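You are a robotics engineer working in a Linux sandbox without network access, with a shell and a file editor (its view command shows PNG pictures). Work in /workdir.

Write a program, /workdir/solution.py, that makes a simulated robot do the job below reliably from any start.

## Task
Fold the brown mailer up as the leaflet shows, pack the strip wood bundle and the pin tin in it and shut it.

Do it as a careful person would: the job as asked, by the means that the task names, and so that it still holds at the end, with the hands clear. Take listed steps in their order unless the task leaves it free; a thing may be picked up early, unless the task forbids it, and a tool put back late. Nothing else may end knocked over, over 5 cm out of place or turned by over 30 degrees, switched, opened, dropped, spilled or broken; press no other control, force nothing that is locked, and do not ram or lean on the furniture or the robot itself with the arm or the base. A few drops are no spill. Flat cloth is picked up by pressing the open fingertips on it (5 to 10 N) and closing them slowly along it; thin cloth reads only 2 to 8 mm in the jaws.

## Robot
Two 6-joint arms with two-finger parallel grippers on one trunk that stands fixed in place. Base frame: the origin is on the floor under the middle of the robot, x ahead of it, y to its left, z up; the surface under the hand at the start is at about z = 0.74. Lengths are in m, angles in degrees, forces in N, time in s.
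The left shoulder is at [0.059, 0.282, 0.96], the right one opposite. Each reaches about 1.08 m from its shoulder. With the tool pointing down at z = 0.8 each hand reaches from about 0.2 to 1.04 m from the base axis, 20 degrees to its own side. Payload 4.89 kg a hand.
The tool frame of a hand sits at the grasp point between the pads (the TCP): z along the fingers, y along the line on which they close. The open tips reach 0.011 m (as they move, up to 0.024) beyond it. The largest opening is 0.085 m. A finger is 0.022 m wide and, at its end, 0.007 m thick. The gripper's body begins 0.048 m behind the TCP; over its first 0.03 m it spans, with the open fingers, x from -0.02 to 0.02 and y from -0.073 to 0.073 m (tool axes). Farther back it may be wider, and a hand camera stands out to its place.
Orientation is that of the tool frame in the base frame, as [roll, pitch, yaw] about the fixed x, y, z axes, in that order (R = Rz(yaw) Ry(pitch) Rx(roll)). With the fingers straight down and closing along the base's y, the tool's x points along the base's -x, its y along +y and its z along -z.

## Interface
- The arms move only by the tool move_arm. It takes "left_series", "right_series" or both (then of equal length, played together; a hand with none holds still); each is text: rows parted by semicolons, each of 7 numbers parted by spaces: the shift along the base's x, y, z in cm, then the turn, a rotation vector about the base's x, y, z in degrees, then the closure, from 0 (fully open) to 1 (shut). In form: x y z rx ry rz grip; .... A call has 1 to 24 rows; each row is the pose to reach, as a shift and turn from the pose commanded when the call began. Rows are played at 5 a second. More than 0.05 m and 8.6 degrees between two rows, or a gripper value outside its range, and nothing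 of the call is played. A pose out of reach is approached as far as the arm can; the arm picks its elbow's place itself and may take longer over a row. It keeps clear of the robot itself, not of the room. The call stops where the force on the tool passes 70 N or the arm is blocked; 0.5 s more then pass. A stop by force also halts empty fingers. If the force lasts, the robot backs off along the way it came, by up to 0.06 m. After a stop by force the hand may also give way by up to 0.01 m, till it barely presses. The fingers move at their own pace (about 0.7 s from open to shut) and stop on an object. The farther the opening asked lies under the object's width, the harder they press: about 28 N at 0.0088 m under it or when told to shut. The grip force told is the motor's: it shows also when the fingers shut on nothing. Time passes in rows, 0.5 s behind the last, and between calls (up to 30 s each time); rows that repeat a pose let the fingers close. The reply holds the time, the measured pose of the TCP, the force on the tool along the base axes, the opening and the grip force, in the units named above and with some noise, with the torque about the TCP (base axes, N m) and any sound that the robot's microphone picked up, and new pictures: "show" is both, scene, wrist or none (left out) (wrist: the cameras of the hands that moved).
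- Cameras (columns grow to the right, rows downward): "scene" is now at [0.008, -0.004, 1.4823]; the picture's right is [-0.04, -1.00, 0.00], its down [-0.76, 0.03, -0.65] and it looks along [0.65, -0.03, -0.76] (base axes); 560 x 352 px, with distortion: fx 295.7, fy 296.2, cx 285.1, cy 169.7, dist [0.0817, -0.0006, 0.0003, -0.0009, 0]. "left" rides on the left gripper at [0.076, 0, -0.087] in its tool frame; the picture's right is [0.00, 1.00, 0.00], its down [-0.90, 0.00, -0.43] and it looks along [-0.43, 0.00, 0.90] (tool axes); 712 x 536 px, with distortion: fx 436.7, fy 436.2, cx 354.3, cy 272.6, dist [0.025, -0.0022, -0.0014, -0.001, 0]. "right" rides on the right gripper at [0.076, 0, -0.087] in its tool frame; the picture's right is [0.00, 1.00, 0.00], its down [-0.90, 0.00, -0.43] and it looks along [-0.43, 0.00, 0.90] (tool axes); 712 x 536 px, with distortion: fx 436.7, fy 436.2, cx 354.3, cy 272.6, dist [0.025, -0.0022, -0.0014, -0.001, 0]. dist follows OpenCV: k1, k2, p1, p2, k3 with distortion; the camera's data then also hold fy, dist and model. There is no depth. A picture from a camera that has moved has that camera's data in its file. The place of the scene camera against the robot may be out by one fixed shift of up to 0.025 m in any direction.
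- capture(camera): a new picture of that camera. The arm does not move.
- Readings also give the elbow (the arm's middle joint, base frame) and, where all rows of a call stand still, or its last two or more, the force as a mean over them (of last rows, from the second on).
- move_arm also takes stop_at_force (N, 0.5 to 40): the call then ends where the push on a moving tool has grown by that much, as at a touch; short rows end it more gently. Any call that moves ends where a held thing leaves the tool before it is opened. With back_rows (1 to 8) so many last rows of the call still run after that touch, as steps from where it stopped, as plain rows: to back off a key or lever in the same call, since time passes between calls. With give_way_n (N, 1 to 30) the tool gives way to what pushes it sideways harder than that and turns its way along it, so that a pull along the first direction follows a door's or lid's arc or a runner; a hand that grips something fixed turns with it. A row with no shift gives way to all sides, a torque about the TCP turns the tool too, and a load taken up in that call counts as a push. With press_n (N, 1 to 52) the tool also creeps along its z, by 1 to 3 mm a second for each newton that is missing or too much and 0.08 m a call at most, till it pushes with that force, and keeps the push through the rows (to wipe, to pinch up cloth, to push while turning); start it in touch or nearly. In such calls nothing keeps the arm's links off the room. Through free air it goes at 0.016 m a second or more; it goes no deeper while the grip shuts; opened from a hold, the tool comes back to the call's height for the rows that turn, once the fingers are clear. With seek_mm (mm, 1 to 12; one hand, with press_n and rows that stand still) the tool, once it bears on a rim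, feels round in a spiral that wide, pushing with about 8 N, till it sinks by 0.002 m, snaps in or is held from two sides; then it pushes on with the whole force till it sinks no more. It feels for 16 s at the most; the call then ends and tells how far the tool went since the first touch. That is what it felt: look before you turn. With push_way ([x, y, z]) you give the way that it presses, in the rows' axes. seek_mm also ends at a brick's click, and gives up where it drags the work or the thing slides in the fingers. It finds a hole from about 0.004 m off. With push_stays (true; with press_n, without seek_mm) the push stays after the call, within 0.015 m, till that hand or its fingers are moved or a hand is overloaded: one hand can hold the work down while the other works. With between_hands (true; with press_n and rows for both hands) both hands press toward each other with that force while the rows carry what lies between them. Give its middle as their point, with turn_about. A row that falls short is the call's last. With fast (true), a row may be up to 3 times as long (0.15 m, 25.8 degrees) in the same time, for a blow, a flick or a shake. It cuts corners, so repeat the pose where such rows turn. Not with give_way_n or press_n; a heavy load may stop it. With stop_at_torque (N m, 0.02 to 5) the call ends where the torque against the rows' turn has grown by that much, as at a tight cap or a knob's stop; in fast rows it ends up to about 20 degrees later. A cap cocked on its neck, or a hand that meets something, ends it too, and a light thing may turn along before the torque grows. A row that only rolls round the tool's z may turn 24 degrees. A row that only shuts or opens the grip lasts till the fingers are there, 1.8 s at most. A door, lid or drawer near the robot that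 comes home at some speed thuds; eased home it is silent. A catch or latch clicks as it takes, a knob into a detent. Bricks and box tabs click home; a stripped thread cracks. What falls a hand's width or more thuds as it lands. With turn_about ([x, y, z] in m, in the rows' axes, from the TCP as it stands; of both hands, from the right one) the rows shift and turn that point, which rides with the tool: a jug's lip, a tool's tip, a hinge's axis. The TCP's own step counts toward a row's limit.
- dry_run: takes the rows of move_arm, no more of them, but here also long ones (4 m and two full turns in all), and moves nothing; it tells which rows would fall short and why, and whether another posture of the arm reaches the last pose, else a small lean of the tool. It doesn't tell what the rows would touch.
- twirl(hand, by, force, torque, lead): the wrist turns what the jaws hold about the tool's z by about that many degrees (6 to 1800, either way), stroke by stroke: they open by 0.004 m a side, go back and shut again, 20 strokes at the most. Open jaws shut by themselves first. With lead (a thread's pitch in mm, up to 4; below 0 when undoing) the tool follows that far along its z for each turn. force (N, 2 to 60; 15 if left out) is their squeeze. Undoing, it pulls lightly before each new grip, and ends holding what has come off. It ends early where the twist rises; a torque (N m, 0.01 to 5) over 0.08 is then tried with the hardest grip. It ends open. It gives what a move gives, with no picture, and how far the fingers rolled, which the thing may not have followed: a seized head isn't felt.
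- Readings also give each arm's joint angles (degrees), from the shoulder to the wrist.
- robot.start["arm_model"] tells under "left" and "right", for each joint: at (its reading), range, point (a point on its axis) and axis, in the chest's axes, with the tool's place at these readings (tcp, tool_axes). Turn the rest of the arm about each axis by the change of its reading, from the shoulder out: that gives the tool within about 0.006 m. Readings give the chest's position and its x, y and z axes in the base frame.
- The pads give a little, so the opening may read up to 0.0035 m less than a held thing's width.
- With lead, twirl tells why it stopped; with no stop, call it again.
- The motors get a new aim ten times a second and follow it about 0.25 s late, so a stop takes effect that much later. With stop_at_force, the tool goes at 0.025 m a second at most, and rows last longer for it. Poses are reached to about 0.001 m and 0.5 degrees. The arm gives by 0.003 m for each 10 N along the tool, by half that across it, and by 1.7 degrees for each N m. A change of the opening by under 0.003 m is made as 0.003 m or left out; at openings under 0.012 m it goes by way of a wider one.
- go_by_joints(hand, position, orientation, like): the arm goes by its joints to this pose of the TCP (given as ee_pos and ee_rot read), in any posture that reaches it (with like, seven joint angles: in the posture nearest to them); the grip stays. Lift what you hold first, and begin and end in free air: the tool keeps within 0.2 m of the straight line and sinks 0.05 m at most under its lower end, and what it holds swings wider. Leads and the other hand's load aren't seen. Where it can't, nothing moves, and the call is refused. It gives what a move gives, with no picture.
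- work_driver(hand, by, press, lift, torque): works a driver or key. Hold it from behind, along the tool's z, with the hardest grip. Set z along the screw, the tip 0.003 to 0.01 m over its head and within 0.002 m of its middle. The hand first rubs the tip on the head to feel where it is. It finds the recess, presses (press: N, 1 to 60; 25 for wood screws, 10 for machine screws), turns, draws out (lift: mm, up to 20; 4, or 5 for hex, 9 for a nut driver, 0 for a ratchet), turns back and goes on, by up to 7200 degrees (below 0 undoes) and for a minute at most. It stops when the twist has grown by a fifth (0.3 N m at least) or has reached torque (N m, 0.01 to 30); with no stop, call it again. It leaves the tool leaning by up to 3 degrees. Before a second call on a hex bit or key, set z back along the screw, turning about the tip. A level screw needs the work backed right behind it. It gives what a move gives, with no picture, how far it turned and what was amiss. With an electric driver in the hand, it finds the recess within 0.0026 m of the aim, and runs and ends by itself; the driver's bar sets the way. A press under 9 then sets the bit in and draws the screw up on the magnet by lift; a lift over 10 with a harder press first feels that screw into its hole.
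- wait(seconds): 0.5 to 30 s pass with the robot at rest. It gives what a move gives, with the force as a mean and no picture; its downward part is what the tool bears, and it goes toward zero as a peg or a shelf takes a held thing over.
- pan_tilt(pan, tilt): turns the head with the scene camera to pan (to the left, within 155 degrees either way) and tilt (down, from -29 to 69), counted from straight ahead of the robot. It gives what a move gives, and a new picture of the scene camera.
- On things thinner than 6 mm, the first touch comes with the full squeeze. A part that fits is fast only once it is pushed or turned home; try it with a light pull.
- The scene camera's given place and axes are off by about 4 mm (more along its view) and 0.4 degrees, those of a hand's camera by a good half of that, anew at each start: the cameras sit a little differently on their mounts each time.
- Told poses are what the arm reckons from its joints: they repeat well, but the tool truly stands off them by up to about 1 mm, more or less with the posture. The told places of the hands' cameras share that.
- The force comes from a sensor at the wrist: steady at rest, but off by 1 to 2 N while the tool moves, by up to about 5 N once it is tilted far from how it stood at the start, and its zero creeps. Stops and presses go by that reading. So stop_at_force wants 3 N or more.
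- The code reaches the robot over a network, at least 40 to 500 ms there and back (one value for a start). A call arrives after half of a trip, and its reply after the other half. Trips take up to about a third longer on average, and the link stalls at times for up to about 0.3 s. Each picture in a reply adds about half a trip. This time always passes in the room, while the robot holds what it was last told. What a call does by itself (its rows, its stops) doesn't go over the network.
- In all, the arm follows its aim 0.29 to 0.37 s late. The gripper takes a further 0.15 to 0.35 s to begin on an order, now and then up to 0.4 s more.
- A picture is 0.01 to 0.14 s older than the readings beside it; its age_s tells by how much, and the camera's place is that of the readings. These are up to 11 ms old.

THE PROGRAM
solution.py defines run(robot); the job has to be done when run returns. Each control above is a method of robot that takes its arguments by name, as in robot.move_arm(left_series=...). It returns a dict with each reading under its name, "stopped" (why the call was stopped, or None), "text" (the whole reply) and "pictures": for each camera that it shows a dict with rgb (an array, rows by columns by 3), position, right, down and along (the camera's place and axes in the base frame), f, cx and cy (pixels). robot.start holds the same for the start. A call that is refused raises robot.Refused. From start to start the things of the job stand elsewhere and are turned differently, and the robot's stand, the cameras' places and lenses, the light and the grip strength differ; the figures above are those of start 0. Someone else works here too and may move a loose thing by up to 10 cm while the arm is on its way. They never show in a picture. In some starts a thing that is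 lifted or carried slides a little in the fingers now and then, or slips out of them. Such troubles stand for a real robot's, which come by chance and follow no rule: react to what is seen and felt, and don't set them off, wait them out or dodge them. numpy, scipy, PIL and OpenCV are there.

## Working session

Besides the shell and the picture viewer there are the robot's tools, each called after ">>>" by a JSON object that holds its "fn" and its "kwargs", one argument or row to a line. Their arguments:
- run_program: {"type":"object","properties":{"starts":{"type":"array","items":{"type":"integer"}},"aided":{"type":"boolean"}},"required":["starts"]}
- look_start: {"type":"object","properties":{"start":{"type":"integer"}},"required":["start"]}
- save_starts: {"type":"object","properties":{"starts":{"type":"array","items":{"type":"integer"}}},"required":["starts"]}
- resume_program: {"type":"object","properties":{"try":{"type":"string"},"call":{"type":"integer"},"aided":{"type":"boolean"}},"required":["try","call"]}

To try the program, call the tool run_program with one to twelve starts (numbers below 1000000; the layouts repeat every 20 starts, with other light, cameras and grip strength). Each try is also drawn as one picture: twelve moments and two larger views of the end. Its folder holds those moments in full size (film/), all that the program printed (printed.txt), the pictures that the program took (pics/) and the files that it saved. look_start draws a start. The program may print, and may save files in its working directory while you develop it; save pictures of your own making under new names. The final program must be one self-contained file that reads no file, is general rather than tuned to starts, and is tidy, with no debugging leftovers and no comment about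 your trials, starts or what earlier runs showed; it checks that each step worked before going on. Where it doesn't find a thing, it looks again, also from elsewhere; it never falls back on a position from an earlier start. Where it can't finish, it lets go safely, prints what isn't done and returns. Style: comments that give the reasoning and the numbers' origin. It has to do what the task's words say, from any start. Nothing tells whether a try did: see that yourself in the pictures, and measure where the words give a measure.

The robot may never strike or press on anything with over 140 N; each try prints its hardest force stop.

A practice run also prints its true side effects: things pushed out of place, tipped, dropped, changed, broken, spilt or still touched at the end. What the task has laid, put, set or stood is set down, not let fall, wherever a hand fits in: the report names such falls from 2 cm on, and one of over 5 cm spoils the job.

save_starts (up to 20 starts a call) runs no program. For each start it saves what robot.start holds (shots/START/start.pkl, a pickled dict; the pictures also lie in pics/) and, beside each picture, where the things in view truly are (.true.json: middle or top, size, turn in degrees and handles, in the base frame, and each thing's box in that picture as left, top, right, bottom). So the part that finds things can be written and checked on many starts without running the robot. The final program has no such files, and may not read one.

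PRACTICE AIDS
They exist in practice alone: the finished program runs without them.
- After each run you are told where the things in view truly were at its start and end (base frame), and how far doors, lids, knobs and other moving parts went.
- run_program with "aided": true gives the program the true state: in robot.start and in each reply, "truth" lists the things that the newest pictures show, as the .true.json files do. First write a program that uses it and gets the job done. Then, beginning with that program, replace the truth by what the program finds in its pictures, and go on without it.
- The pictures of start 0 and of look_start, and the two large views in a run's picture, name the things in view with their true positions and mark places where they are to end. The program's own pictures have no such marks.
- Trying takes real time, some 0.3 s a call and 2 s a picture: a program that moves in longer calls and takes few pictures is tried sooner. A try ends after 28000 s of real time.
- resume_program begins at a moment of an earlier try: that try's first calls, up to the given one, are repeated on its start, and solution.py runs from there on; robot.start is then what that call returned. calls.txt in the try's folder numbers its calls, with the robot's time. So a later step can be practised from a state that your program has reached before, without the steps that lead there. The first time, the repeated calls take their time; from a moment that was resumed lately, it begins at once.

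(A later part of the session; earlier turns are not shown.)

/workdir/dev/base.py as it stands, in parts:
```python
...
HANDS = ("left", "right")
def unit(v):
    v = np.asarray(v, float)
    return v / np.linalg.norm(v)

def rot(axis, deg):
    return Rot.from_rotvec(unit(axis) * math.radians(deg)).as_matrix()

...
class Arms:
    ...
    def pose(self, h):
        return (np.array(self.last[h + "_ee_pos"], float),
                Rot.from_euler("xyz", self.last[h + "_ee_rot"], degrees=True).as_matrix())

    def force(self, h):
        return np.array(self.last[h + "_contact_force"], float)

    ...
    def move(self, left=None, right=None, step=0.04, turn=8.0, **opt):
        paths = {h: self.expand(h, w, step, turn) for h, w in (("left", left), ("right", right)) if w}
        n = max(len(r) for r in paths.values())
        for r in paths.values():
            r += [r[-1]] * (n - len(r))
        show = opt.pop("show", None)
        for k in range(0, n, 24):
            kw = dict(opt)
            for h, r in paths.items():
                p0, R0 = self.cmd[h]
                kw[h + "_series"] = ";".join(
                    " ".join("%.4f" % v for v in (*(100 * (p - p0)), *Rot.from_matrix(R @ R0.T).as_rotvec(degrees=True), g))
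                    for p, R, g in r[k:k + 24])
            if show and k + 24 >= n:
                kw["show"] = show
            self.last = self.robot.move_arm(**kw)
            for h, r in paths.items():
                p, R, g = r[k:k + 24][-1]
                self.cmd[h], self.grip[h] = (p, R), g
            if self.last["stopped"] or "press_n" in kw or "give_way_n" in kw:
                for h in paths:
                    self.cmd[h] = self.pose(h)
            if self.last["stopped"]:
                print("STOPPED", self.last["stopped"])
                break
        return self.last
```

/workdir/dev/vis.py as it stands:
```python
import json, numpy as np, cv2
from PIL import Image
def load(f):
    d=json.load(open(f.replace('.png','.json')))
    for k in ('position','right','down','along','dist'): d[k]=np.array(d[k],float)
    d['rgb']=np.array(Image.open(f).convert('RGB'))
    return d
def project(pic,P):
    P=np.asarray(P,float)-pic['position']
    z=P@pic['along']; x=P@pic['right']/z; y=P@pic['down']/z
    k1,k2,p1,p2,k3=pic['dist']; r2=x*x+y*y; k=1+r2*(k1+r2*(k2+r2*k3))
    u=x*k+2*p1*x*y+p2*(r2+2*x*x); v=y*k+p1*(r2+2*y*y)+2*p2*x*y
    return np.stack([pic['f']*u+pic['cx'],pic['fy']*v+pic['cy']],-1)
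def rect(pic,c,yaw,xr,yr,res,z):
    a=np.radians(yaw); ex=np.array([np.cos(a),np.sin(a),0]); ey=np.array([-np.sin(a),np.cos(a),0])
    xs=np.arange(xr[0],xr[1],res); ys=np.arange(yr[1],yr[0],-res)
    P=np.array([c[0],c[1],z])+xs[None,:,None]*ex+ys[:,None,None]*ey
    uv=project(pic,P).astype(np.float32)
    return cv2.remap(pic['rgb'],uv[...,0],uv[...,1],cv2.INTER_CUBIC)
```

>>> {"fn": "run_program", "kwargs": {
  "starts": [7]
}}

```text
start 7: the program ran to its end; ended at 80 s after 46 calls; force stops 0; side effects: none; picture: runs/004_start7/film.png
truly, at the start (base frame, m): brown mailer middle [0.534, -0.075, 0.741], turned -94.0 degrees; strip wood bundle middle [0.604, 0.282, 0.749], turned -147.0 degrees; brown mailer inside top [0.538, -0.075, 0.743], turned -94.0 degrees; pin tin middle [0.572, -0.339, 0.749], turned -70.0 degrees; brown mailer left inner wall middle [0.547, 0.118, 0.741], turned to -0.0 degrees (shut 90.0, open 0.0); brown mailer left lid wing middle [0.703, 0.021, 0.741], turned to 0.0 degrees (shut 90.0, open 0.0); brown mailer left back ear middle [0.622, 0.035, 0.741], turned to 0.0 degrees (shut 90.0, open 0.0); brown mailer left wall top middle [0.544, 0.085, 0.741], turned to -0.0 degrees (shut 90.0, open 0.0); brown mailer left outer wall middle [0.542, 0.052, 0.741], turned to -0.0 degrees (shut 90.0, open 0.0); brown mailer right lid wing middle [0.688, -0.192, 0.741], turned to 0.0 degrees (shut 90.0, open 0.0); brown mailer right inner wall middle [0.521, -0.267, 0.741], turned to -0.0 degrees (shut 90.0, open 0.0); brown mailer right back ear middle [0.606, -0.195, 0.741], turned to 0.0 degrees (shut 90.0, open 0.0); leaflet middle [0.935, -0.037, 0.873], turned -94.0 degrees; brown mailer right wall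 top middle [0.523, -0.235, 0.741], turned to -0.0 degrees (shut 90.0, open 0.0); brown mailer left front ear middle [0.461, 0.046, 0.741], turned to -0.0 degrees (shut 90.0, open 0.0); brown mailer lid middle [0.696, -0.085, 0.741], turned to -0.0 degrees (shut 90.0, open 0.0)
truly, at the end (base frame, m): brown mailer middle [0.534, -0.075, 0.741], turned -94.0 degrees; strip wood bundle middle [0.604, 0.282, 0.749], turned -147.0 degrees; brown mailer inside top [0.538, -0.075, 0.743], turned -94.0 degrees; pin tin middle [0.572, -0.339, 0.749], turned -70.0 degrees; brown mailer right inner wall middle [0.521, -0.267, 0.741], turned to -0.0 degrees (shut 90.0, open 0.0); brown mailer right wall top middle [0.523, -0.235, 0.741], turned to -0.0 degrees (shut 90.0, open 0.0); brown mailer right outer wall middle [0.525, -0.201, 0.741], turned to -0.0 degrees (shut 90.0, open 0.0); brown mailer right back ear middle [0.606, -0.195, 0.741], turned to 0.0 degrees (shut 90.0, open 0.0); brown mailer right front ear middle [0.445, -0.184, 0.741], turned to -0.0 degrees (shut 90.0, open 0.0); brown mailer right lid wing middle [0.688, -0.192, 0.741], turned to 0.0 degrees (shut 90.0, open 0.0); brown mailer back wall middle [0.616, -0.08, 0.741], turned to -0.0 degrees (shut 90.0, open 0.0); brown mailer front wall middle [0.452, -0.069, 0.741], turned to 0.0 degrees (shut 90.0, open 0.0); brown mailer lid middle [0.696, -0.085, 0.741], turned to -0.0 degrees (shut 90.0, open 0.0); brown mailer tuck flap middle [0.772, -0.091, 0.741], turned to -0.0 degrees (shut 90.0, open 0.0); brown mailer left back ear middle [0.622, 0.035, 0.741], turned to 0.0 degrees (shut 90.0, open 0.0); brown mailer left outer wall middle [0.542, 0.052, 0.741], turned to -0.0 degrees (shut 90.0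, open 0.0)
truly, parts that move: brown mailer left inner wall turns from 90 (shut) to 0 (open) degrees: -0 at the start, -0 to -0 on the way, -0 at the end; brown mailer left lid wing turns from 90 (shut) to 0 (open) degrees: 0 at the start, 0 to 0 on the way, 0 at the end; brown mailer left back ear turns from 90 (shut) to 0 (open) degrees: 0 at the start, 0 to 0 on the way, 0 at the end; brown mailer left wall top turns from 90 (shut) to 0 (open) degrees: -0 at the start, -0 to -0 on the way, -0 at the end; brown mailer left outer wall turns from 90 (shut) to 0 (open) degrees: -0 at the start, -0 to -0 on the way, -0 at the end; brown mailer right lid wing turns from 90 (shut) to 0 (open) degrees: 0 at the start, 0 to 0 on the way, 0 at the end; brown mailer right inner wall turns from 90 (shut) to 0 (open) degrees: -0 at the start, -0 to -0 on the way, -0 at the end; brown mailer right back ear turns from 90 (shut) to 0 (open) degrees: 0 at the start, 0 to 0 on the way, 0 at the end
[0.5801, -0.0, 0.9499] [89.9, 0.1, 179.9] 0.0 [4.8, 56.0, 0.0, 96.4, 243.1, 4.9, 90.5]
[0.5801, -0.0, 0.9499] [89.9, 0.1, 179.9] 0.0428 [4.8, 56.0, 0.0, 96.5, 243.1, 4.9, 90.5]
[0.5801, -0.0001, 0.9499] [89.9, 0.1, 179.9] 0.0852 [4.8, 56.0, 0.0, 96.5, 243.1, 4.9, 90.5]
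[0.5801, -0.0002, 0.9501] [172.5, -89.5, 97.4] 0.0 [4.8, 54.9, 0.0, 98.7, 237.6, 4.9, 174.0]
[0.5801, -0.0002, 0.9501] [172.5, -89.5, 97.4] 0.0428 [4.8, 54.9, 0.0, 98.7, 237.6, 4.9, 174.0]
[0.5801, -0.0002, 0.9501] [172.3, -89.5, 97.6] 0.0852 [4.8, 54.9, 0.0, 98.7, 237.6, 4.9, 174.0]
STOPPED stopped in row 16 (right hand): the arm was blocked; the commanded pose is now the measured one
STOPPED stopped in row 2 (right hand): the arm was blocked (forearm on something outside); the commanded pose is now the measured one
STOPPED stopped in row 3 (right hand): the arm was blocked; the commanded pose is now the measured one
1 [0.533, -0.3052, 0.9135] 0.0 [0.3, -1.7, 0.9]
0.9 [0.534, -0.3071, 0.9028] 0.008 [0.2, -1.6, 1.2]
0.75 [0.5342, -0.3073, 0.9025] 0.0207 [0.2, -1.4, 1.2]
0.5 [0.5342, -0.3072, 0.9032] 0.0428 [0.8, -1.8, 1.2]
0.25 [0.5342, -0.3072, 0.903] 0.0639 [0.7, -1.5, 1.5]
0 [0.5341, -0.3074, 0.9025] 0.0848 [0.4, -1.5, 1.3]
```

```bash
cd /workdir; ls runs/004_start7/pics/*.png; python3 -c "
import sys,glob; sys.path.insert(0,'dev')
from vis import *
fs=sorted(glob.glob('runs/004_start7/pics/*left.png'))[1:]
W=Image.new('RGB',(3*520,2*640))
for i,f in enumerate(fs):
    im=rect(load(f),[0.58,0.0],0,(-0.13,0.13),(-0.28,0.04),0.0005,0.95)
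    im=(255*(im/255.)**0.55).astype(np.uint8)
    for x in range(-120,121,20):
        u=int((x+130)*2); cv2.line(im,(u,0),(u,640),(255,255,0) if x==0 else (120,120,160)); cv2.putText(im,str(x),(u-10,12),0,0.35,(255,255,255))
    for y in range(-280,41,20):
        v=int((40-y)*2); cv2.line(im,(0,v),(520,v),(255,255,0) if y==0 else (120,120,160)); cv2.putText(im,str(y),(0,v),0,0.35,(255,255,255))
    W.paste(Image.fromarray(im),((i%3)*520,(i//3)*640))
W.save('tmp/a.png')
"
```

```text
runs/004_start7/pics/000_left.png
runs/004_start7/pics/000_right.png
runs/004_start7/pics/000_scene.png
runs/004_start7/pics/005_left.png
runs/004_start7/pics/008_left.png
runs/004_start7/pics/012_left.png
runs/004_start7/pics/016_left.png
runs/004_start7/pics/019_left.png
runs/004_start7/pics/023_left.png
```

View /workdir/tmp/a.png

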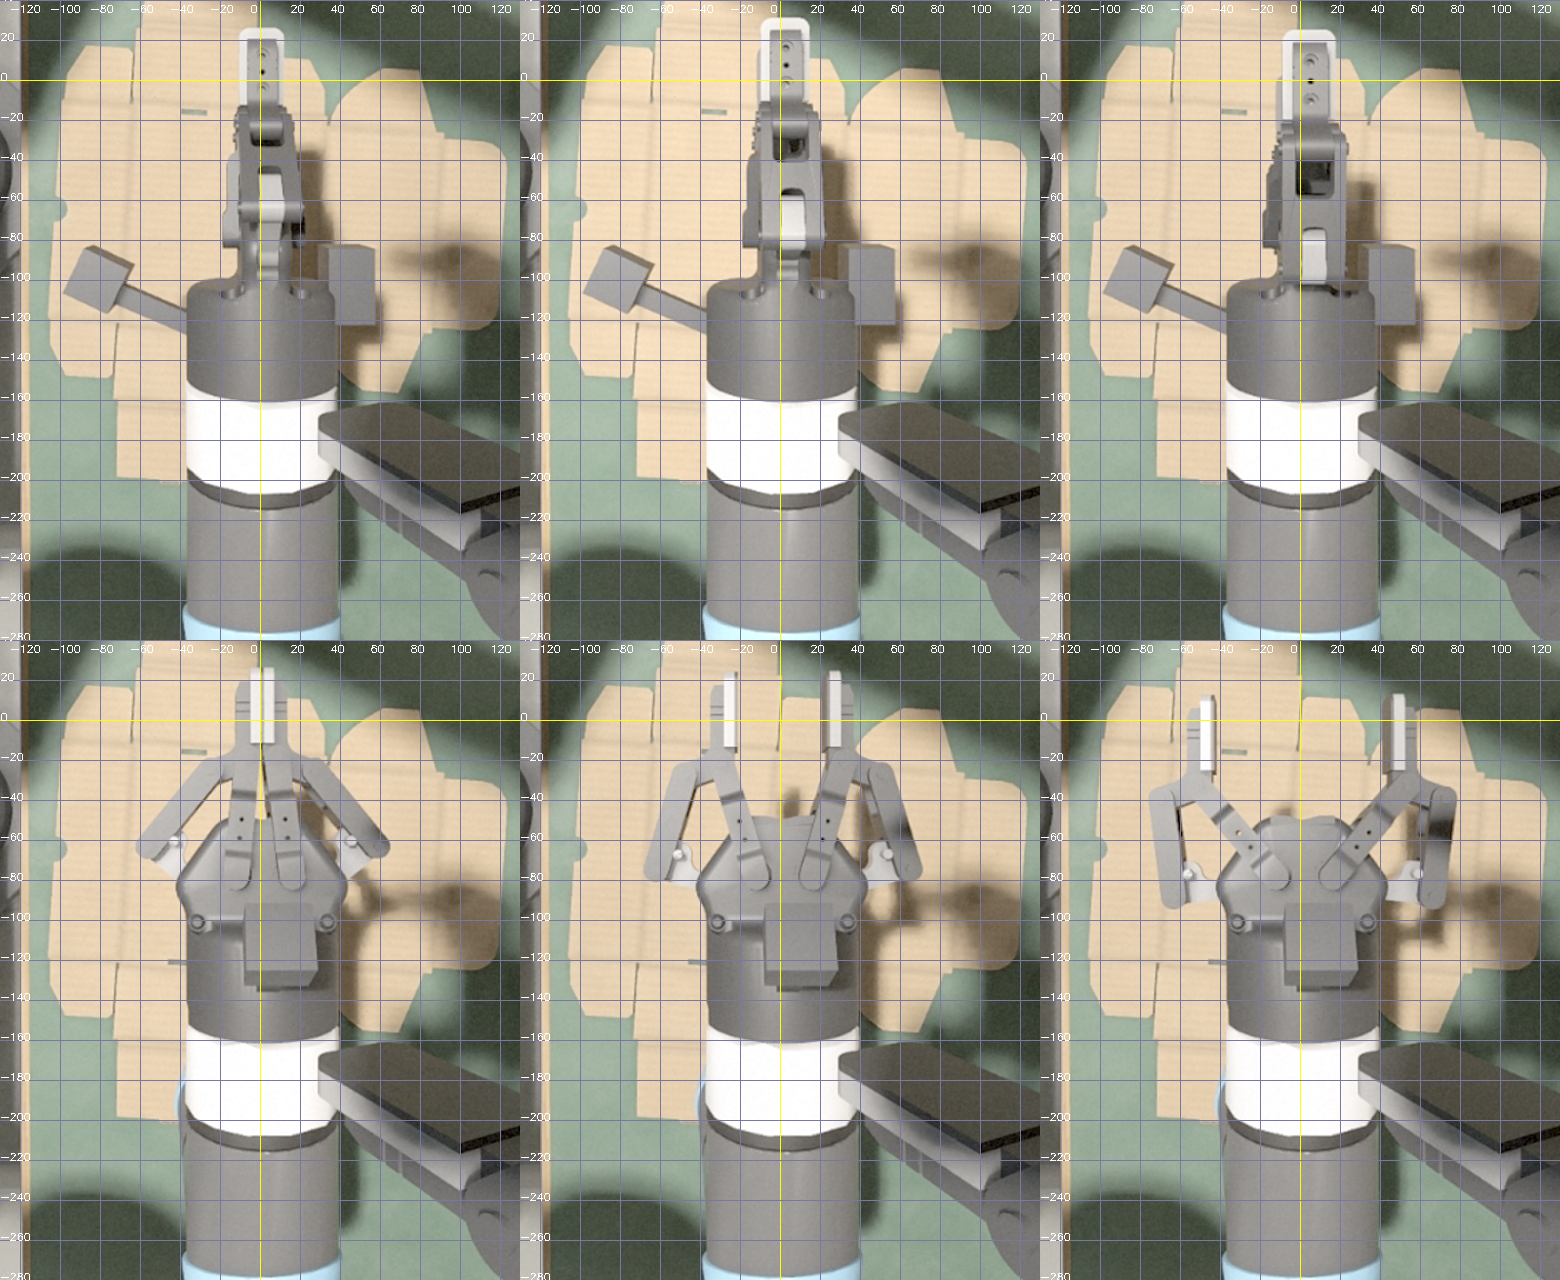

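```bash
cd /workdir; cat > dev/exp.py <<'EOF'

def frame(z, x):
    z = unit(z); x = unit(np.asarray(x, float) - z * np.dot(x, z))
    return np.column_stack([x, np.cross(z, x), z])

TIP = 0.0243
class Box:
    def __init__(self, c, yaw, z=0.74):
        self.c = np.array([c[0], c[1], z]); self.R = rot(Z, yaw)
    def p(self, u, v, w): return self.c + self.R @ (np.array([u, v, w], float) / 1000)
    def loc(self, p): return self.R.T @ (np.asarray(p) - self.c) * 1000
    def tip(self, q, R, g=1, tip=TIP):
        R = self.R @ R
        return (self.p(*q) - R[:, 2] * tip, R, g)

def truth(r):
    return {t["name"].replace("brown mailer ", ""): t for t in r.get("truth", {}).get("things", [])} if isinstance(r.get("truth"), dict) else {t["name"].replace("brown mailer ", ""): t for t in r.get("truth", [])}

def short(n): return "".join(w[0] for w in n.split()).upper() if n not in ("lid",) else "LID"

def angles(r):
    T = truth(r)
    s = " ".join("%s=%.0f" % (short(n), t["now"]) for n, t in sorted(T.items()) if "now" in t)
    if "brown mailer" in T: s += " | %s %s t%s" % (T["brown mailer"]["centre"], T["brown mailer"]["yaw"], T["brown mailer"]["tilt"])
    return s

def report(A, B, tag=""):
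    s = "%-10s" % tag
    for h in HANDS:
        p, R = A.pose(h)
        s += " %s %s F %s" % (h[0], np.round(B.loc(p + R[:, 2] * TIP), 1).tolist(), np.round(B.R.T @ A.force(h), 1).tolist())
    t = A.last.get("text", "")
    snd = [l for l in t.split("\n") if "sound" in l or "heard" in l]
    print(s, *snd)

def snap(A, tag="", cams=("scene",)):
    for c in cams:
        r = A.robot.capture(camera=c)
        print("   SNAP", tag, c, angles(r))
EOF
cat > dev/t3.py <<'EOF'

def run(robot):
    A = Arms(robot)
    m = truth(robot.start)["brown mailer"]
    B = Box(m["centre"], m["yaw"])
    RL = frame([math.sin(math.radians(25)), 0, -math.cos(math.radians(25))], [0, -1, 0])
    RR = frame([0, 0, -1], [0, -1, 0])
    A.move(left=[B.tip((-50, 20, 100), RL), B.tip((-50, 20, 15), RL)], right=[B.tip((55, -130, 100), RR), B.tip((55, -130, 12), RR)])
    A.move(right=[B.tip((55, -130, -5), RR)], step=0.001, stop_at_force=3)
    A.last = robot.wait(seconds=0.5); report(A, B, "table")
    z0 = B.loc(A.pose("right")[0])[2] - TIP * 1000
    A.move(left=[B.tip((-50, 20, -5), RL)], step=0.001, stop_at_force=4)
    report(A, B, "hold")
    A.move(left=[(None, None, 1)] * 4, press_n=20, push_stays=True, push_way=[0, 0, -1])
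    report(A, B, "hold")
    A.move(right=[B.tip((55, -130, 0.6), RR)])
    report(A, B, "ready")
    A.move(right=[B.tip((55, -115, 0.6), RR)], step=0.001, stop_at_force=4)
    A.last = robot.wait(seconds=0.5); report(A, B, "edge")
    v0 = B.loc(A.pose("right")[0])[1]
    snap(A, "edge", ("right",))
    for th in (3, 6, 10, 15, 20, 30, 40, 50):
        a = math.radians(th)
        A.move(right=[B.tip((55, v0 + 0.3 + 61 * (1 - math.cos(a)) - 1.4 * math.sin(a), 0.6 + 61 * math.sin(a)), RR)], step=0.003)
        report(A, B, "th %d" % th)
        if th in (10, 30, 50): snap(A, th, ("right",))
    for v in (-90, -80, -70, -64):
        A.move(right=[B.tip((55, v, 45), RR)], step=0.003)
        report(A, B, "v %d" % v)
    snap(A, "up", ("right",))
    A.move(right=[B.tip((55, -130, 45), RR)], step=0.01)
    report(A, B, "free")
    snap(A, "free", ("right",))
    robot.wait(seconds=10)
    snap(A, "free", ("right",))
EOF
cat dev/base.py dev/exp.py dev/t3.py > solution.py
```

```text
(no output)
```

>>> {"fn": "run_program", "kwargs": {
  "starts": [7],
  "aided": true
}}

```text
start 7: the program ran to its end; ended at 48 s after 29 calls; force stops 0; side effects: mailer is still touched; picture: runs/005_start7/film.png
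truly, at the start (base frame, m): brown mailer middle [0.534, -0.075, 0.741], turned -94.0 degrees; strip wood bundle middle [0.604, 0.282, 0.749], turned -147.0 degrees; brown mailer inside top [0.538, -0.075, 0.743], turned -94.0 degrees; pin tin middle [0.572, -0.339, 0.749], turned -70.0 degrees; brown mailer left inner wall middle [0.547, 0.118, 0.741], turned to -0.0 degrees (shut 90.0, open 0.0); brown mailer left lid wing middle [0.703, 0.021, 0.741], turned to 0.0 degrees (shut 90.0, open 0.0); brown mailer left back ear middle [0.622, 0.035, 0.741], turned to 0.0 degrees (shut 90.0, open 0.0); brown mailer left wall top middle [0.544, 0.085, 0.741], turned to -0.0 degrees (shut 90.0, open 0.0); brown mailer left outer wall middle [0.542, 0.052, 0.741], turned to -0.0 degrees (shut 90.0, open 0.0); brown mailer right lid wing middle [0.688, -0.192, 0.741], turned to 0.0 degrees (shut 90.0, open 0.0); brown mailer right inner wall middle [0.521, -0.267, 0.741], turned to -0.0 degrees (shut 90.0, open 0.0); brown mailer right back ear middle [0.606, -0.195, 0.741], turned to 0.0 degrees (shut 90.0, open 0.0); leaflet middle [0.935, -0.037, 0.873], turned -94.0 degrees; brown mailer right wall top middle [0.523, -0.235, 0.741], turned to -0.0 degrees (shut 90.0, open 0.0); brown mailer left front ear middle [0.461, 0.046, 0.741], turned to -0.0 degrees (shut 90.0, open 0.0); brown mailer lid middle [0.696, -0.085, 0.741], turned to -0.0 degrees (shut 90.0, open 0.0)
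truly, at the end (base frame, m): brown mailer middle [0.535, -0.075, 0.741], turned -93.0 degrees; strip wood bundle middle [0.604, 0.282, 0.749], turned -147.0 degrees; brown mailer inside top [0.539, -0.075, 0.743], turned -93.0 degrees; pin tin middle [0.572, -0.339, 0.749], turned -70.0 degrees; brown mailer left outer wall middle [0.542, 0.051, 0.742], turned to 0.0 degrees (shut 90.0, open 0.0); brown mailer left back ear middle [0.622, 0.035, 0.742], turned to 0.0 degrees (shut 90.0, open 0.0); brown mailer back wall middle [0.617, -0.08, 0.741], turned to 0.0 degrees (shut 90.0, open 0.0); brown mailer front wall middle [0.454, -0.07, 0.742], turned to 0.0 degrees (shut 90.0, open 0.0); brown mailer left wall top middle [0.544, 0.085, 0.742], turned to -0.0 degrees (shut 90.0, open 0.0); brown mailer right front ear middle [0.448, -0.185, 0.742], turned to 0.0 degrees (shut 90.0, open 0.0); brown mailer left front ear middle [0.461, 0.044, 0.742], turned to 0.0 degrees (shut 90.0, open 0.0); brown mailer left inner wall middle [0.546, 0.118, 0.742], turned to -0.0 degrees (shut 90.0, open 0.0); brown mailer left lid wing middle [0.704, 0.023, 0.742], turned to 0.0 degrees (shut 90.0, open 0.0); brown mailer lid middle [0.698, -0.084, 0.741], turned to -0.0 degrees (shut 90.0, open 0.0); brown mailer right outer wall middle [0.528, -0.201, 0.741], turned to -0.0 degrees (shut 90.0, open 0.0); brown mailer right wall top middle [0.526, -0.235, 0.741], turned to 0.0 degrees (shut 90.0, open 0.0)
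truly, parts that move: brown mailer left inner wall turns from 90 (shut) to 0 (open) degrees: -0 at the start, -0 to -0 on the way, -0 at the end; brown mailer left lid wing turns from 90 (shut) to 0 (open) degrees: 0 at the start, 0 to 0 on the way, 0 at the end; brown mailer left back ear turns from 90 (shut) to 0 (open) degrees: 0 at the start, 0 to 0 on the way, 0 at the end; brown mailer left wall top turns from 90 (shut) to 0 (open) degrees: -0 at the start, -0 to -0 on the way, -0 at the end; brown mailer left outer wall turns from 90 (shut) to 0 (open) degrees: -0 at the start, -0 to -0 on the way, 0 at the end; brown mailer right lid wing turns from 90 (shut) to 0 (open) degrees: 0 at the start, 0 to 0 on the way, 0 at the end; brown mailer right inner wall turns from 90 (shut) to 0 (open) degrees: -0 at the start, -0 to -0 on the way, -0 at the end; brown mailer right back ear turns from 90 (shut) to 0 (open) degrees: 0 at the start, 0 to 0 on the way, 0 at the end
0.1, 0.3, 0.3]
ready      l [-50.1, 20.2, 3.0] F [-2.1, -6.4, 18.9] r [55.1, -130.6, 0.9] F [-0.1, 0.3, 0.1]
STOPPED stopped in row 10 (right hand): the force on the tool changed by as much as was asked; the commanded pose now lies on the row's line, as far along as the tool got
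edge       l [-50.5, 21.3, 3.0] F [-1.8, -3.8, 19.5] r [55.2, -123.3, 1.1] F [-0.2, -0.2, -0.2]
   SNAP edge right BW=0 FW=0 LBE=0 LFE=0 LIW=-0 LLW=0 LOW=0 LWT=-0 LID=-0 RFE=0 ROW=0 RWT=0 | [0.535, -0.075, 0.741] -93.0 t0
th 3       l [-50.5, 21.4, 3.1] F [-2.1, -3.4, 19.4] r [55.0, -122.7, 3.7] F [-0.3, -0.1, -0.5]
th 6       l [-50.5, 21.4, 3.1] F [-2.2, -3.2, 19.3] r [55.0, -123.4, 6.8] F [0.1, -0.2, -0.5]
th 10      l [-50.5, 21.4, 3.0] F [-2.2, -3.4, 19.4] r [54.8, -121.8, 10.6] F [-0.2, -0.2, -0.7]
   SNAP 10 right BW=0 FW=0 LBE=0 LFE=0 LIW=-0 LLW=0 LOW=0 LWT=-0 LID=-0 RFE=0 ROW=0 RWT=0 | [0.535, -0.075, 0.741] -93.0 t0
th 15      l [-50.5, 21.4, 3.1] F [-2.2, -3.6, 19.2] r [54.4, -121.6, 16.2] F [-0.2, 0.1, -0.3]
th 20      l [-50.5, 21.4, 3.1] F [-1.6, -3.4, 19.3] r [55.0, -119.5, 21.0] F [-0.5, -0.2, -0.4]
th 30      l [-50.5, 21.4, 3.1] F [-2.0, -3.3, 19.2] r [55.1, -115.5, 30.9] F [-0.0, 0.1, -0.7]
   SNAP 30 right BW=0 FW=0 LBE=0 LFE=0 LIW=-0 LLW=0 LOW=0 LWT=-0 LID=-0 RFE=0 ROW=-0 RWT=0 | [0.535, -0.075, 0.741] -93.0 t0
th 40      l [-50.5, 21.4, 3.1] F [-2.1, -3.2, 19.4] r [54.9, -109.0, 40.1] F [-0.3, -0.2, -0.3]
th 50      l [-50.5, 21.4, 3.1] F [-2.0, -3.4, 19.6] r [54.8, -101.9, 47.2] F [-0.3, -0.4, -0.3]
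   SNAP 50 right BW=0 FW=0 LBE=0 LFE=0 LIW=-0 LLW=0 LOW=0 LWT=-0 LID=-0 RFE=0 ROW=-0 RWT=0 | [0.535, -0.075, 0.741] -93.0 t0
v -90      l [-50.5, 21.4, 3.1] F [-1.7, -3.0, 19.4] r [54.6, -89.9, 44.9] F [0.0, -0.6, 0.3]
v -80      l [-50.5, 21.4, 3.1] F [-2.0, -3.5, 19.6] r [54.9, -79.8, 44.4] F [-0.1, -0.4, 0.3]
v -70      l [-50.4, 21.4, 3.1] F [-1.7, -2.9, 19.4] r [55.0, -69.9, 44.5] F [0.0, 0.0, -0.1]
v -64      l [-50.4, 21.4, 3.1] F [-1.6, -3.3, 19.5] r [54.3, -63.9, 44.6] F [-0.1, -0.5, 0.1]
   SNAP up right BW=0 FW=0 LBE=0 LFE=0 LIW=-0 LLW=0 LOW=0 LWT=-0 LID=-0 RFE=0 ROW=-0 RWT=0 | [0.535, -0.075, 0.741] -93.0 t0
free       l [-50.4, 21.5, 3.1] F [-2.0, -3.0, 19.0] r [55.0, -129.6, 44.9] F [-0.5, 0.2, -0.2]
   SNAP free right BW=0 FW=0 LBE=0 LFE=0 LIW=-0 LLW=0 LOW=0 LWT=-0 LID=-0 RFE=0 ROW=-0 RWT=0 | [0.535, -0.075, 0.741] -93.0 t0
   SNAP free right BW=0 FW=0 LBE=0 LFE=0 LIW=-0 LLW=0 LOW=0 LWT=-0 LID=-0 RFE=0 ROW=-0 RWT=0 | [0.535, -0.075, 0.741] -93.0 t0
```

```bash
cd /workdir; head -7 runs/005_start7/printed.txt | cut -c1-200; cat > dev/mont.py <<'EOF'
import sys,glob,os
from PIL import Image, ImageDraw
import numpy as np
# usage: mont.py run pattern[,pattern] [scale] [cols]
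run=sorted(glob.glob(f'/workdir/runs/{sys.argv[1]}*'))[-1]
fs=[]
for p in sys.argv[2].split(','):
    fs+=sorted(glob.glob(f'{run}/pics/{p}.png'))
fs=[f for f in fs if not os.path.basename(f).startswith('000')]
sc=float(sys.argv[3]) if len(sys.argv)>3 else 0.7
cols=int(sys.argv[4]) if len(sys.argv)>4 else 3
w,h=int(712*sc),int(536*sc)
W=Image.new('RGB',(w*min(cols,len(fs)),h*((len(fs)+cols-1)//cols)))
for i,f in enumerate(fs):
    im=Image.open(f).convert('RGB')
    if 'scene' not in f: im=im.rotate(180)
    im=Image.fromarray((255*(np.array(im)/255.)**0.7).astype(np.uint8)).resize((w,h),Image.LANCZOS)
    ImageDraw.Draw(im).text((3,3),os.path.basename(f),fill=(255,255,0))
    W.paste(im,((i%cols)*w,(i//cols)*h))
W.save('/workdir/tmp/a.png'); print(W.size,[os.path.basename(f) for f in fs])
EOF
python3 dev/mont.py 005 '*right' 0.6 3
```

```text
STOPPED stopped in row 15 (right hand): the force on the tool changed by as much as was asked; the commanded pose now lies on the row's line, as far along as the tool got
table      l [-50.1, 20.1, 14.7] F [-0.9, -1.3, -0.5] r [55.0, -130.1, -0.6] F [-0.1, 0.1, 0.2]
STOPPED stopped in row 13 (left hand): the force on the tool changed by as much as was asked; the commanded pose now lies on the row's line, as far along as the tool got
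hold       l [-50.3, 20.4, 4.6] F [-0.4, -1.4, -0.2] r [55.0, -130.1, -0.6] F [-0.1, 0.2, 0.5]
hold       l [-50.1, 20.2, 3.0] F [-1.9, -6.6, 19.0] r [55.0, -130.4, -0.5] F [0.1, 0.3, 0.3]
ready      l [-50.1, 20.2, 3.0] F [-2.1, -6.4, 18.9] r [55.1, -130.6, 0.9] F [-0.1, 0.3, 0.1]
STOPPED stopped in row 10 (right hand): the force on the tool changed by as much as was asked; the commanded pose now lies on the row's line, as far along as the tool got
(1281, 963) ['011_right.png', '016_right.png', '021_right.png', '024_right.png', '030_right.png', '033_right.png', '036_right.png']
```

View /workdir/tmp/a.png

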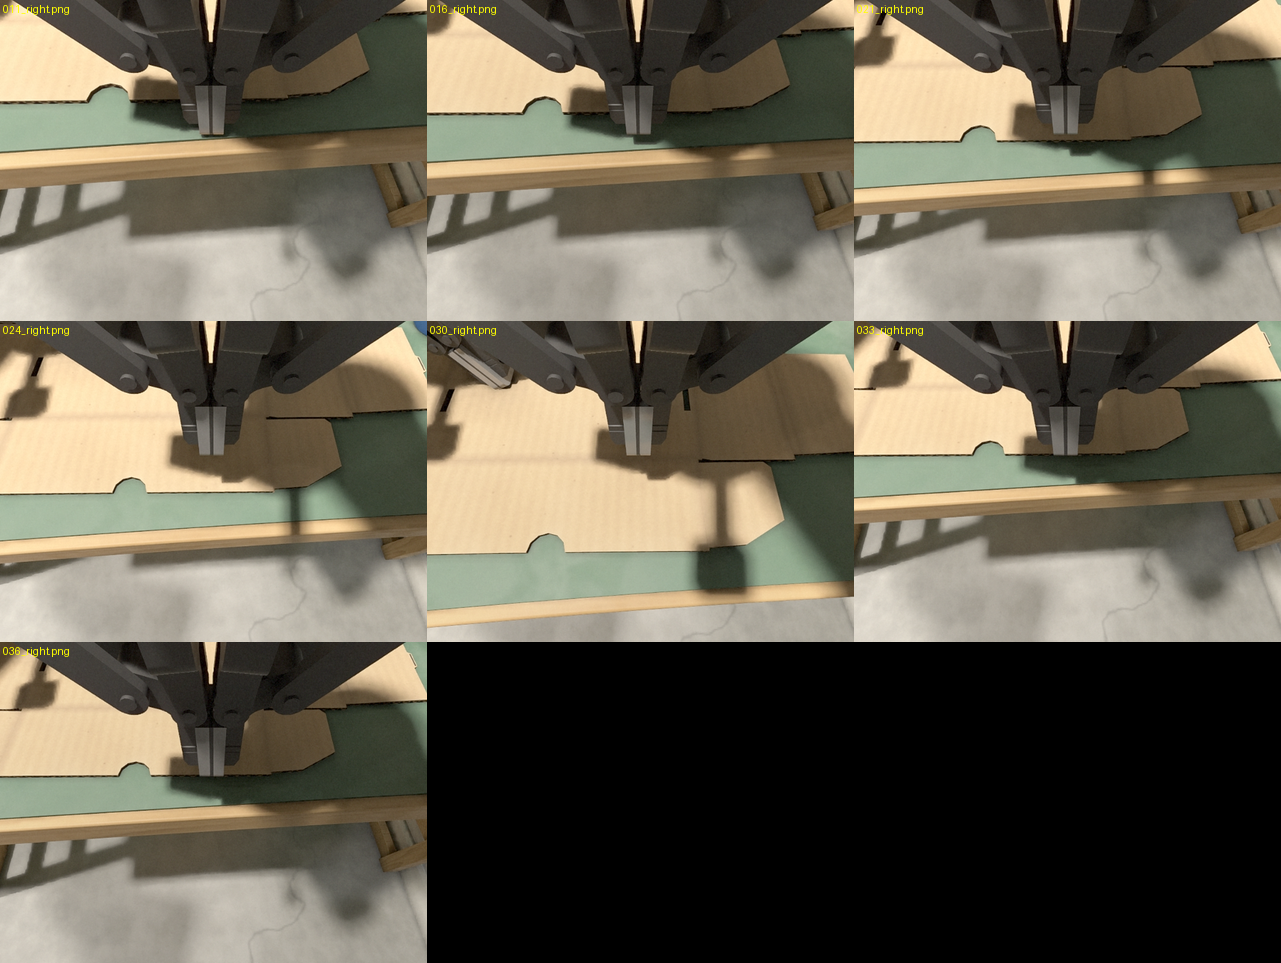

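```bash
cd /workdir; sed -i 's/^TIP = 0.0243/TIP = 0.0238/' dev/exp.py; sed -i 's/print("STOPPED", self.last\["stopped"\])/print("STOP", self.last["stopped"][8:75])/' dev/base.py; cat > dev/t3.py <<'EOF'

def run(robot):
    A = Arms(robot)
    m = truth(robot.start)["brown mailer"]
    B = Box(m["centre"], m["yaw"])
    RL = frame([math.sin(math.radians(25)), 0, -math.cos(math.radians(25))], [-1, 0, 0])
    RR = frame([0, 0, -1], [0, -1, 0])
    A.move(left=[B.tip((10, 35, 100), RL), B.tip((10, 35, 12), RL)], right=[B.tip((30, -130, 100), RR), B.tip((30, -130, 8), RR)])
    A.move(left=[B.tip((10, 35, -5), RL)], step=0.001, stop_at_force=4)
    A.move(left=[(None, None, 1)] * 4, press_n=25, push_stays=True, push_way=[0, 0, -1])
    report(A, B, "hold")
    A.move(right=[B.tip((30, -130, 0.6), RR)])
    A.move(right=[B.tip((30, -115, 0.6), RR)], step=0.001, stop_at_force=4)
    way = list(B.R @ Y)
    A.move(right=[(None, None, 1)] * 3, press_n=6, push_way=way)
    report(A, B, "edge")
    for z in (3, 6, 10, 15, 20, 25, 30):
        q = B.loc(A.pose("right")[0])
        A.move(right=[B.tip((30, q[1], z), RR)], step=0.002, press_n=6, push_way=way)
        report(A, B, "z %d" % z)
        if z in (10, 30): snap(A, z, ("right",))
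    q = B.loc(A.pose("right")[0])
    A.move(right=[B.tip((30, -100, 36), RR)], step=0.003)
    report(A, B, "v")
    for v in (-90, -80, -70, -64):
        A.move(right=[B.tip((30, v, 40), RR)], step=0.003)
        report(A, B, "v %d" % v)
    snap(A, "up", ("right",))
    A.move(right=[B.tip((30, -130, 40), RR)], step=0.01)
    report(A, B, "free")
    snap(A, "free", ("right",))
    robot.wait(seconds=10)
    snap(A, "free", ("right",))
EOF
cat dev/base.py dev/exp.py dev/t3.py > solution.py
```

```text
(no output)
```

>>> {"fn": "run_program", "kwargs": {
  "starts": [7],
  "aided": true
}}

```text
start 7: the program ran to its end; ended at 42 s after 25 calls; force stops 0; side effects: mailer is still touched; picture: runs/006_start7/film.png
truly, at the start (base frame, m): brown mailer middle [0.534, -0.075, 0.741], turned -94.0 degrees; strip wood bundle middle [0.604, 0.282, 0.749], turned -147.0 degrees; brown mailer inside top [0.538, -0.075, 0.743], turned -94.0 degrees; pin tin middle [0.572, -0.339, 0.749], turned -70.0 degrees; brown mailer left inner wall middle [0.547, 0.118, 0.741], turned to -0.0 degrees (shut 90.0, open 0.0); brown mailer left lid wing middle [0.703, 0.021, 0.741], turned to 0.0 degrees (shut 90.0, open 0.0); brown mailer left back ear middle [0.622, 0.035, 0.741], turned to 0.0 degrees (shut 90.0, open 0.0); brown mailer left wall top middle [0.544, 0.085, 0.741], turned to -0.0 degrees (shut 90.0, open 0.0); brown mailer left outer wall middle [0.542, 0.052, 0.741], turned to -0.0 degrees (shut 90.0, open 0.0); brown mailer right lid wing middle [0.688, -0.192, 0.741], turned to 0.0 degrees (shut 90.0, open 0.0); brown mailer right inner wall middle [0.521, -0.267, 0.741], turned to -0.0 degrees (shut 90.0, open 0.0); brown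 mailer right back ear middle [0.606, -0.195, 0.741], turned to 0.0 degrees (shut 90.0, open 0.0); leaflet middle [0.935, -0.037, 0.873], turned -94.0 degrees; brown mailer right wall top middle [0.523, -0.235, 0.741], turned to -0.0 degrees (shut 90.0, open 0.0); brown mailer left front ear middle [0.461, 0.046, 0.741], turned to -0.0 degrees (shut 90.0, open 0.0); brown mailer lid middle [0.696, -0.085, 0.741], turned to -0.0 degrees (shut 90.0, open 0.0)
truly, at the end (base frame, m): brown mailer middle [0.535, -0.075, 0.741], turned -94.0 degrees; strip wood bundle middle [0.604, 0.282, 0.749], turned -147.0 degrees; brown mailer inside top [0.539, -0.075, 0.743], turned -94.0 degrees; brown mailer back wall middle [0.617, -0.08, 0.742], turned to 0.0 degrees (shut 90.0, open 0.0); brown mailer front wall middle [0.454, -0.07, 0.742], turned to 0.2 degrees (shut 90.0, open 0.0); brown mailer right front ear middle [0.447, -0.185, 0.742], turned to 0.0 degrees (shut 90.0, open 0.0); brown mailer left back ear middle [0.623, 0.035, 0.742], turned to 0.0 degrees (shut 90.0, open 0.0); brown mailer lid middle [0.697, -0.085, 0.742], turned to -0.0 degrees (shut 90.0, open 0.0); brown mailer right outer wall middle [0.527, -0.201, 0.742], turned to 0.0 degrees (shut 90.0, open 0.0); brown mailer left outer wall middle [0.543, 0.051, 0.742], turned to 0.0 degrees (shut 90.0, open 0.0); brown mailer left front ear middle [0.462, 0.045, 0.742], turned to 0.0 degrees (shut 90.0, open 0.0); brown mailer right wall top middle [0.525, -0.235, 0.742], turned to -0.0 degrees (shut 90.0, open 0.0); brown mailer left wall top middle [0.545, 0.085, 0.742], turned to -0.0 degrees (shut 90.0, open 0.0); brown mailer left lid wing middle [0.704, 0.021, 0.742], turned to 0.0 degrees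 (shut 90.0, open 0.0); brown mailer right inner wall middle [0.523, -0.268, 0.742], turned to -0.0 degrees (shut 90.0, open 0.0); brown mailer left inner wall middle [0.547, 0.118, 0.742], turned to -0.0 degrees (shut 90.0, open 0.0)
truly, parts that move: brown mailer left inner wall turns from 90 (shut) to 0 (open) degrees: -0 at the start, -0 to -0 on the way, -0 at the end; brown mailer left lid wing turns from 90 (shut) to 0 (open) degrees: 0 at the start, 0 to 0 on the way, 0 at the end; brown mailer left back ear turns from 90 (shut) to 0 (open) degrees: 0 at the start, 0 to 0 on the way, 0 at the end; brown mailer left wall top turns from 90 (shut) to 0 (open) degrees: -0 at the start, -0 to -0 on the way, -0 at the end; brown mailer left outer wall turns from 90 (shut) to 0 (open) degrees: -0 at the start, -0 to -0 on the way, 0 at the end; brown mailer right lid wing turns from 90 (shut) to 0 (open) degrees: 0 at the start, 0 to 0 on the way, 0 at the end; brown mailer right inner wall turns from 90 (shut) to 0 (open) degrees: -0 at the start, -0 to -0 on the way, -0 at the end; brown mailer right back ear turns from 90 (shut) to 0 (open) degrees: 0 at the start, 0 to 0 on the way, 0 at the end
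STOP in row 7 (left hand): the force on the tool changed by as much as w
hold       l [10.3, 35.1, 7.1] F [-3.5, -8.4, 24.0] r [29.7, -130.7, 8.5] F [0.1, 0.0, 0.1]
STOP in row 10 (right hand): the force on the tool changed by as much as
edge       l [10.2, 35.8, 7.4] F [-3.1, -6.7, 26.0] r [29.7, -123.9, 1.1] F [0.8, -6.6, 0.9]
z 3        l [10.1, 36.3, 7.4] F [-3.4, -5.7, 25.8] r [30.1, -123.3, 1.8] F [-0.3, -5.2, 0.0]
z 6        l [10.1, 36.3, 7.4] F [-3.2, -6.0, 25.9] r [29.4, -119.8, 7.3] F [-0.1, -0.0, -0.2]
z 10       l [10.1, 36.3, 7.4] F [-3.7, -5.2, 25.7] r [30.7, -117.2, 10.0] F [-0.2, -0.1, -0.2]
   SNAP 10 right BW=0 FW=0 LBE=0 LFE=0 LOW=0 LWT=-0 LID=-0 RBE=0 RFE=0 RLW=0 ROW=0 RWT=-0 | [0.535, -0.075, 0.741] -94.0 t0
z 15       l [10.2, 36.3, 7.4] F [-3.2, -5.6, 26.0] r [29.4, -112.3, 14.6] F [-0.1, -0.2, -0.3]
z 20       l [10.2, 36.3, 7.4] F [-3.7, -5.6, 26.2] r [30.4, -106.7, 20.3] F [0.0, -0.3, -0.2]
z 25       l [10.2, 36.4, 7.1] F [-3.1, -5.5, 25.4] r [30.3, -102.1, 25.2] F [-0.2, -0.1, -0.1]
z 30       l [10.2, 36.4, 7.1] F [-3.0, -5.4, 25.9] r [29.2, -97.0, 29.6] F [-0.2, -0.1, -0.2]
   SNAP 30 right BW=0 FW=0 LBE=0 LFE=0 LOW=0 LWT=-0 LID=-0 RBE=0 RFE=0 RLW=0 ROW=0 RWT=-0 | [0.535, -0.075, 0.741] -94.0 t0
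v          l [10.2, 36.4, 7.1] F [-3.5, -5.8, 25.9] r [30.3, -99.8, 36.5] F [-0.4, -0.0, -0.2]
v -90      l [10.2, 36.4, 7.1] F [-2.9, -5.3, 25.4] r [30.7, -89.9, 39.8] F [0.2, -0.2, 0.0]
v -80      l [10.2, 36.4, 7.1] F [-3.0, -5.3, 25.7] r [30.7, -79.8, 40.0] F [-0.1, -0.5, 0.1]
v -70      l [10.2, 36.4, 7.1] F [-2.8, -5.2, 25.3] r [30.6, -70.0, 39.9] F [-0.3, -0.4, -0.3]
v -64      l [10.2, 36.4, 7.1] F [-2.9, -5.3, 24.9] r [30.3, -63.4, 40.7] F [-0.2, -0.2, -0.2]
   SNAP up right BW=0 FW=0 LBE=0 LFE=0 LOW=0 LWT=-0 LID=-0 RBE=0 RFE=0 RLW=0 ROW=0 RWT=-0 | [0.535, -0.075, 0.741] -94.0 t0
free       l [10.3, 36.5, 7.1] F [-3.0, -5.1, 25.3] r [30.7, -129.7, 39.9] F [-0.2, 0.4, -0.4]
   SNAP free right BW=0 FW=0 LBE=0 LFE=0 LOW=0 LWT=-0 LID=-0 RBE=0 RFE=0 RLW=0 ROW=0 RWT=-0 | [0.535, -0.075, 0.741] -94.0 t0
   SNAP free right BW=0 FW=0 LBE=0 LFE=0 LOW=0 LWT=-0 LID=-0 RBE=0 RFE=0 RLW=0 ROW=0 RWT=-0 | [0.535, -0.075, 0.741] -94.0 t0
```

```bash
cd /workdir; cat > dev/t3.py <<'EOF'

def run(robot):
    A = Arms(robot)
    m = truth(robot.start)["brown mailer"]
    B = Box(m["centre"], m["yaw"])
    RL = frame([math.sin(math.radians(25)), 0, -math.cos(math.radians(25))], [-1, 0, 0])
    RR = frame([0, 0, -1], [0, -1, 0])
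    A.move(left=[B.tip((10, 35, 100), RL), B.tip((10, 35, 12), RL)], right=[B.tip((30, -130, 100), RR), B.tip((30, -130, 8), RR)])
    A.move(left=[B.tip((10, 35, -5), RL)], step=0.001, stop_at_force=4)
    A.move(left=[(None, None, 1)] * 4, press_n=35, push_stays=True, push_way=[0, 0, -1])
    way = list(B.R @ Y)
    t = math.tan(math.radians(8))
    for name, R, off, z0, F in (("xface", RR, 11, 0.0, 10), ("xtilt", frame([0, t, -1], [0, -1, 0]), 11, 1.6, 10), ("yback", frame([0, 0, -1], [1, 0, 0]), 7, 0.0, 10), ("ytilt", frame([0, t, -1], [1, 0, 0]), 7, 1.0, 10)):
        print(name)
        A.move(right=[B.tip((30, -130, 20), R), B.tip((30, -117 - off, 5), R)])
        A.move(right=[B.tip((30, -117 - off, z0), R)], step=0.002)
        A.move(right=[B.tip((30, -108 - off, z0), R)], step=0.001, stop_at_force=4)
        A.move(right=[(None, None, 1)] * 4, press_n=F, push_way=way)
        report(A, B, "edge")
        p, Rm = A.pose("right")
        A.move(right=[(p + B.R @ Y * F * 0.00015, Rm)] * 3)
        report(A, B, "edge")
        p, Rm = A.cmd["right"]
        for z in (1, 2, 4, 6, 10):
            A.move(right=[(p + B.R @ [0, (z * z / 122) / 1000, z / 1000], Rm)] * 3, step=0.001)
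            report(A, B, "z %d" % z)
            if abs((B.R.T @ A.force("right"))[1]) < 1: break
        r = robot.capture(camera="right"); print("FW", truth(r)["front wall"]["now"])
EOF
cat dev/base.py dev/exp.py dev/t3.py > solution.py
```

```text
(no output)
```

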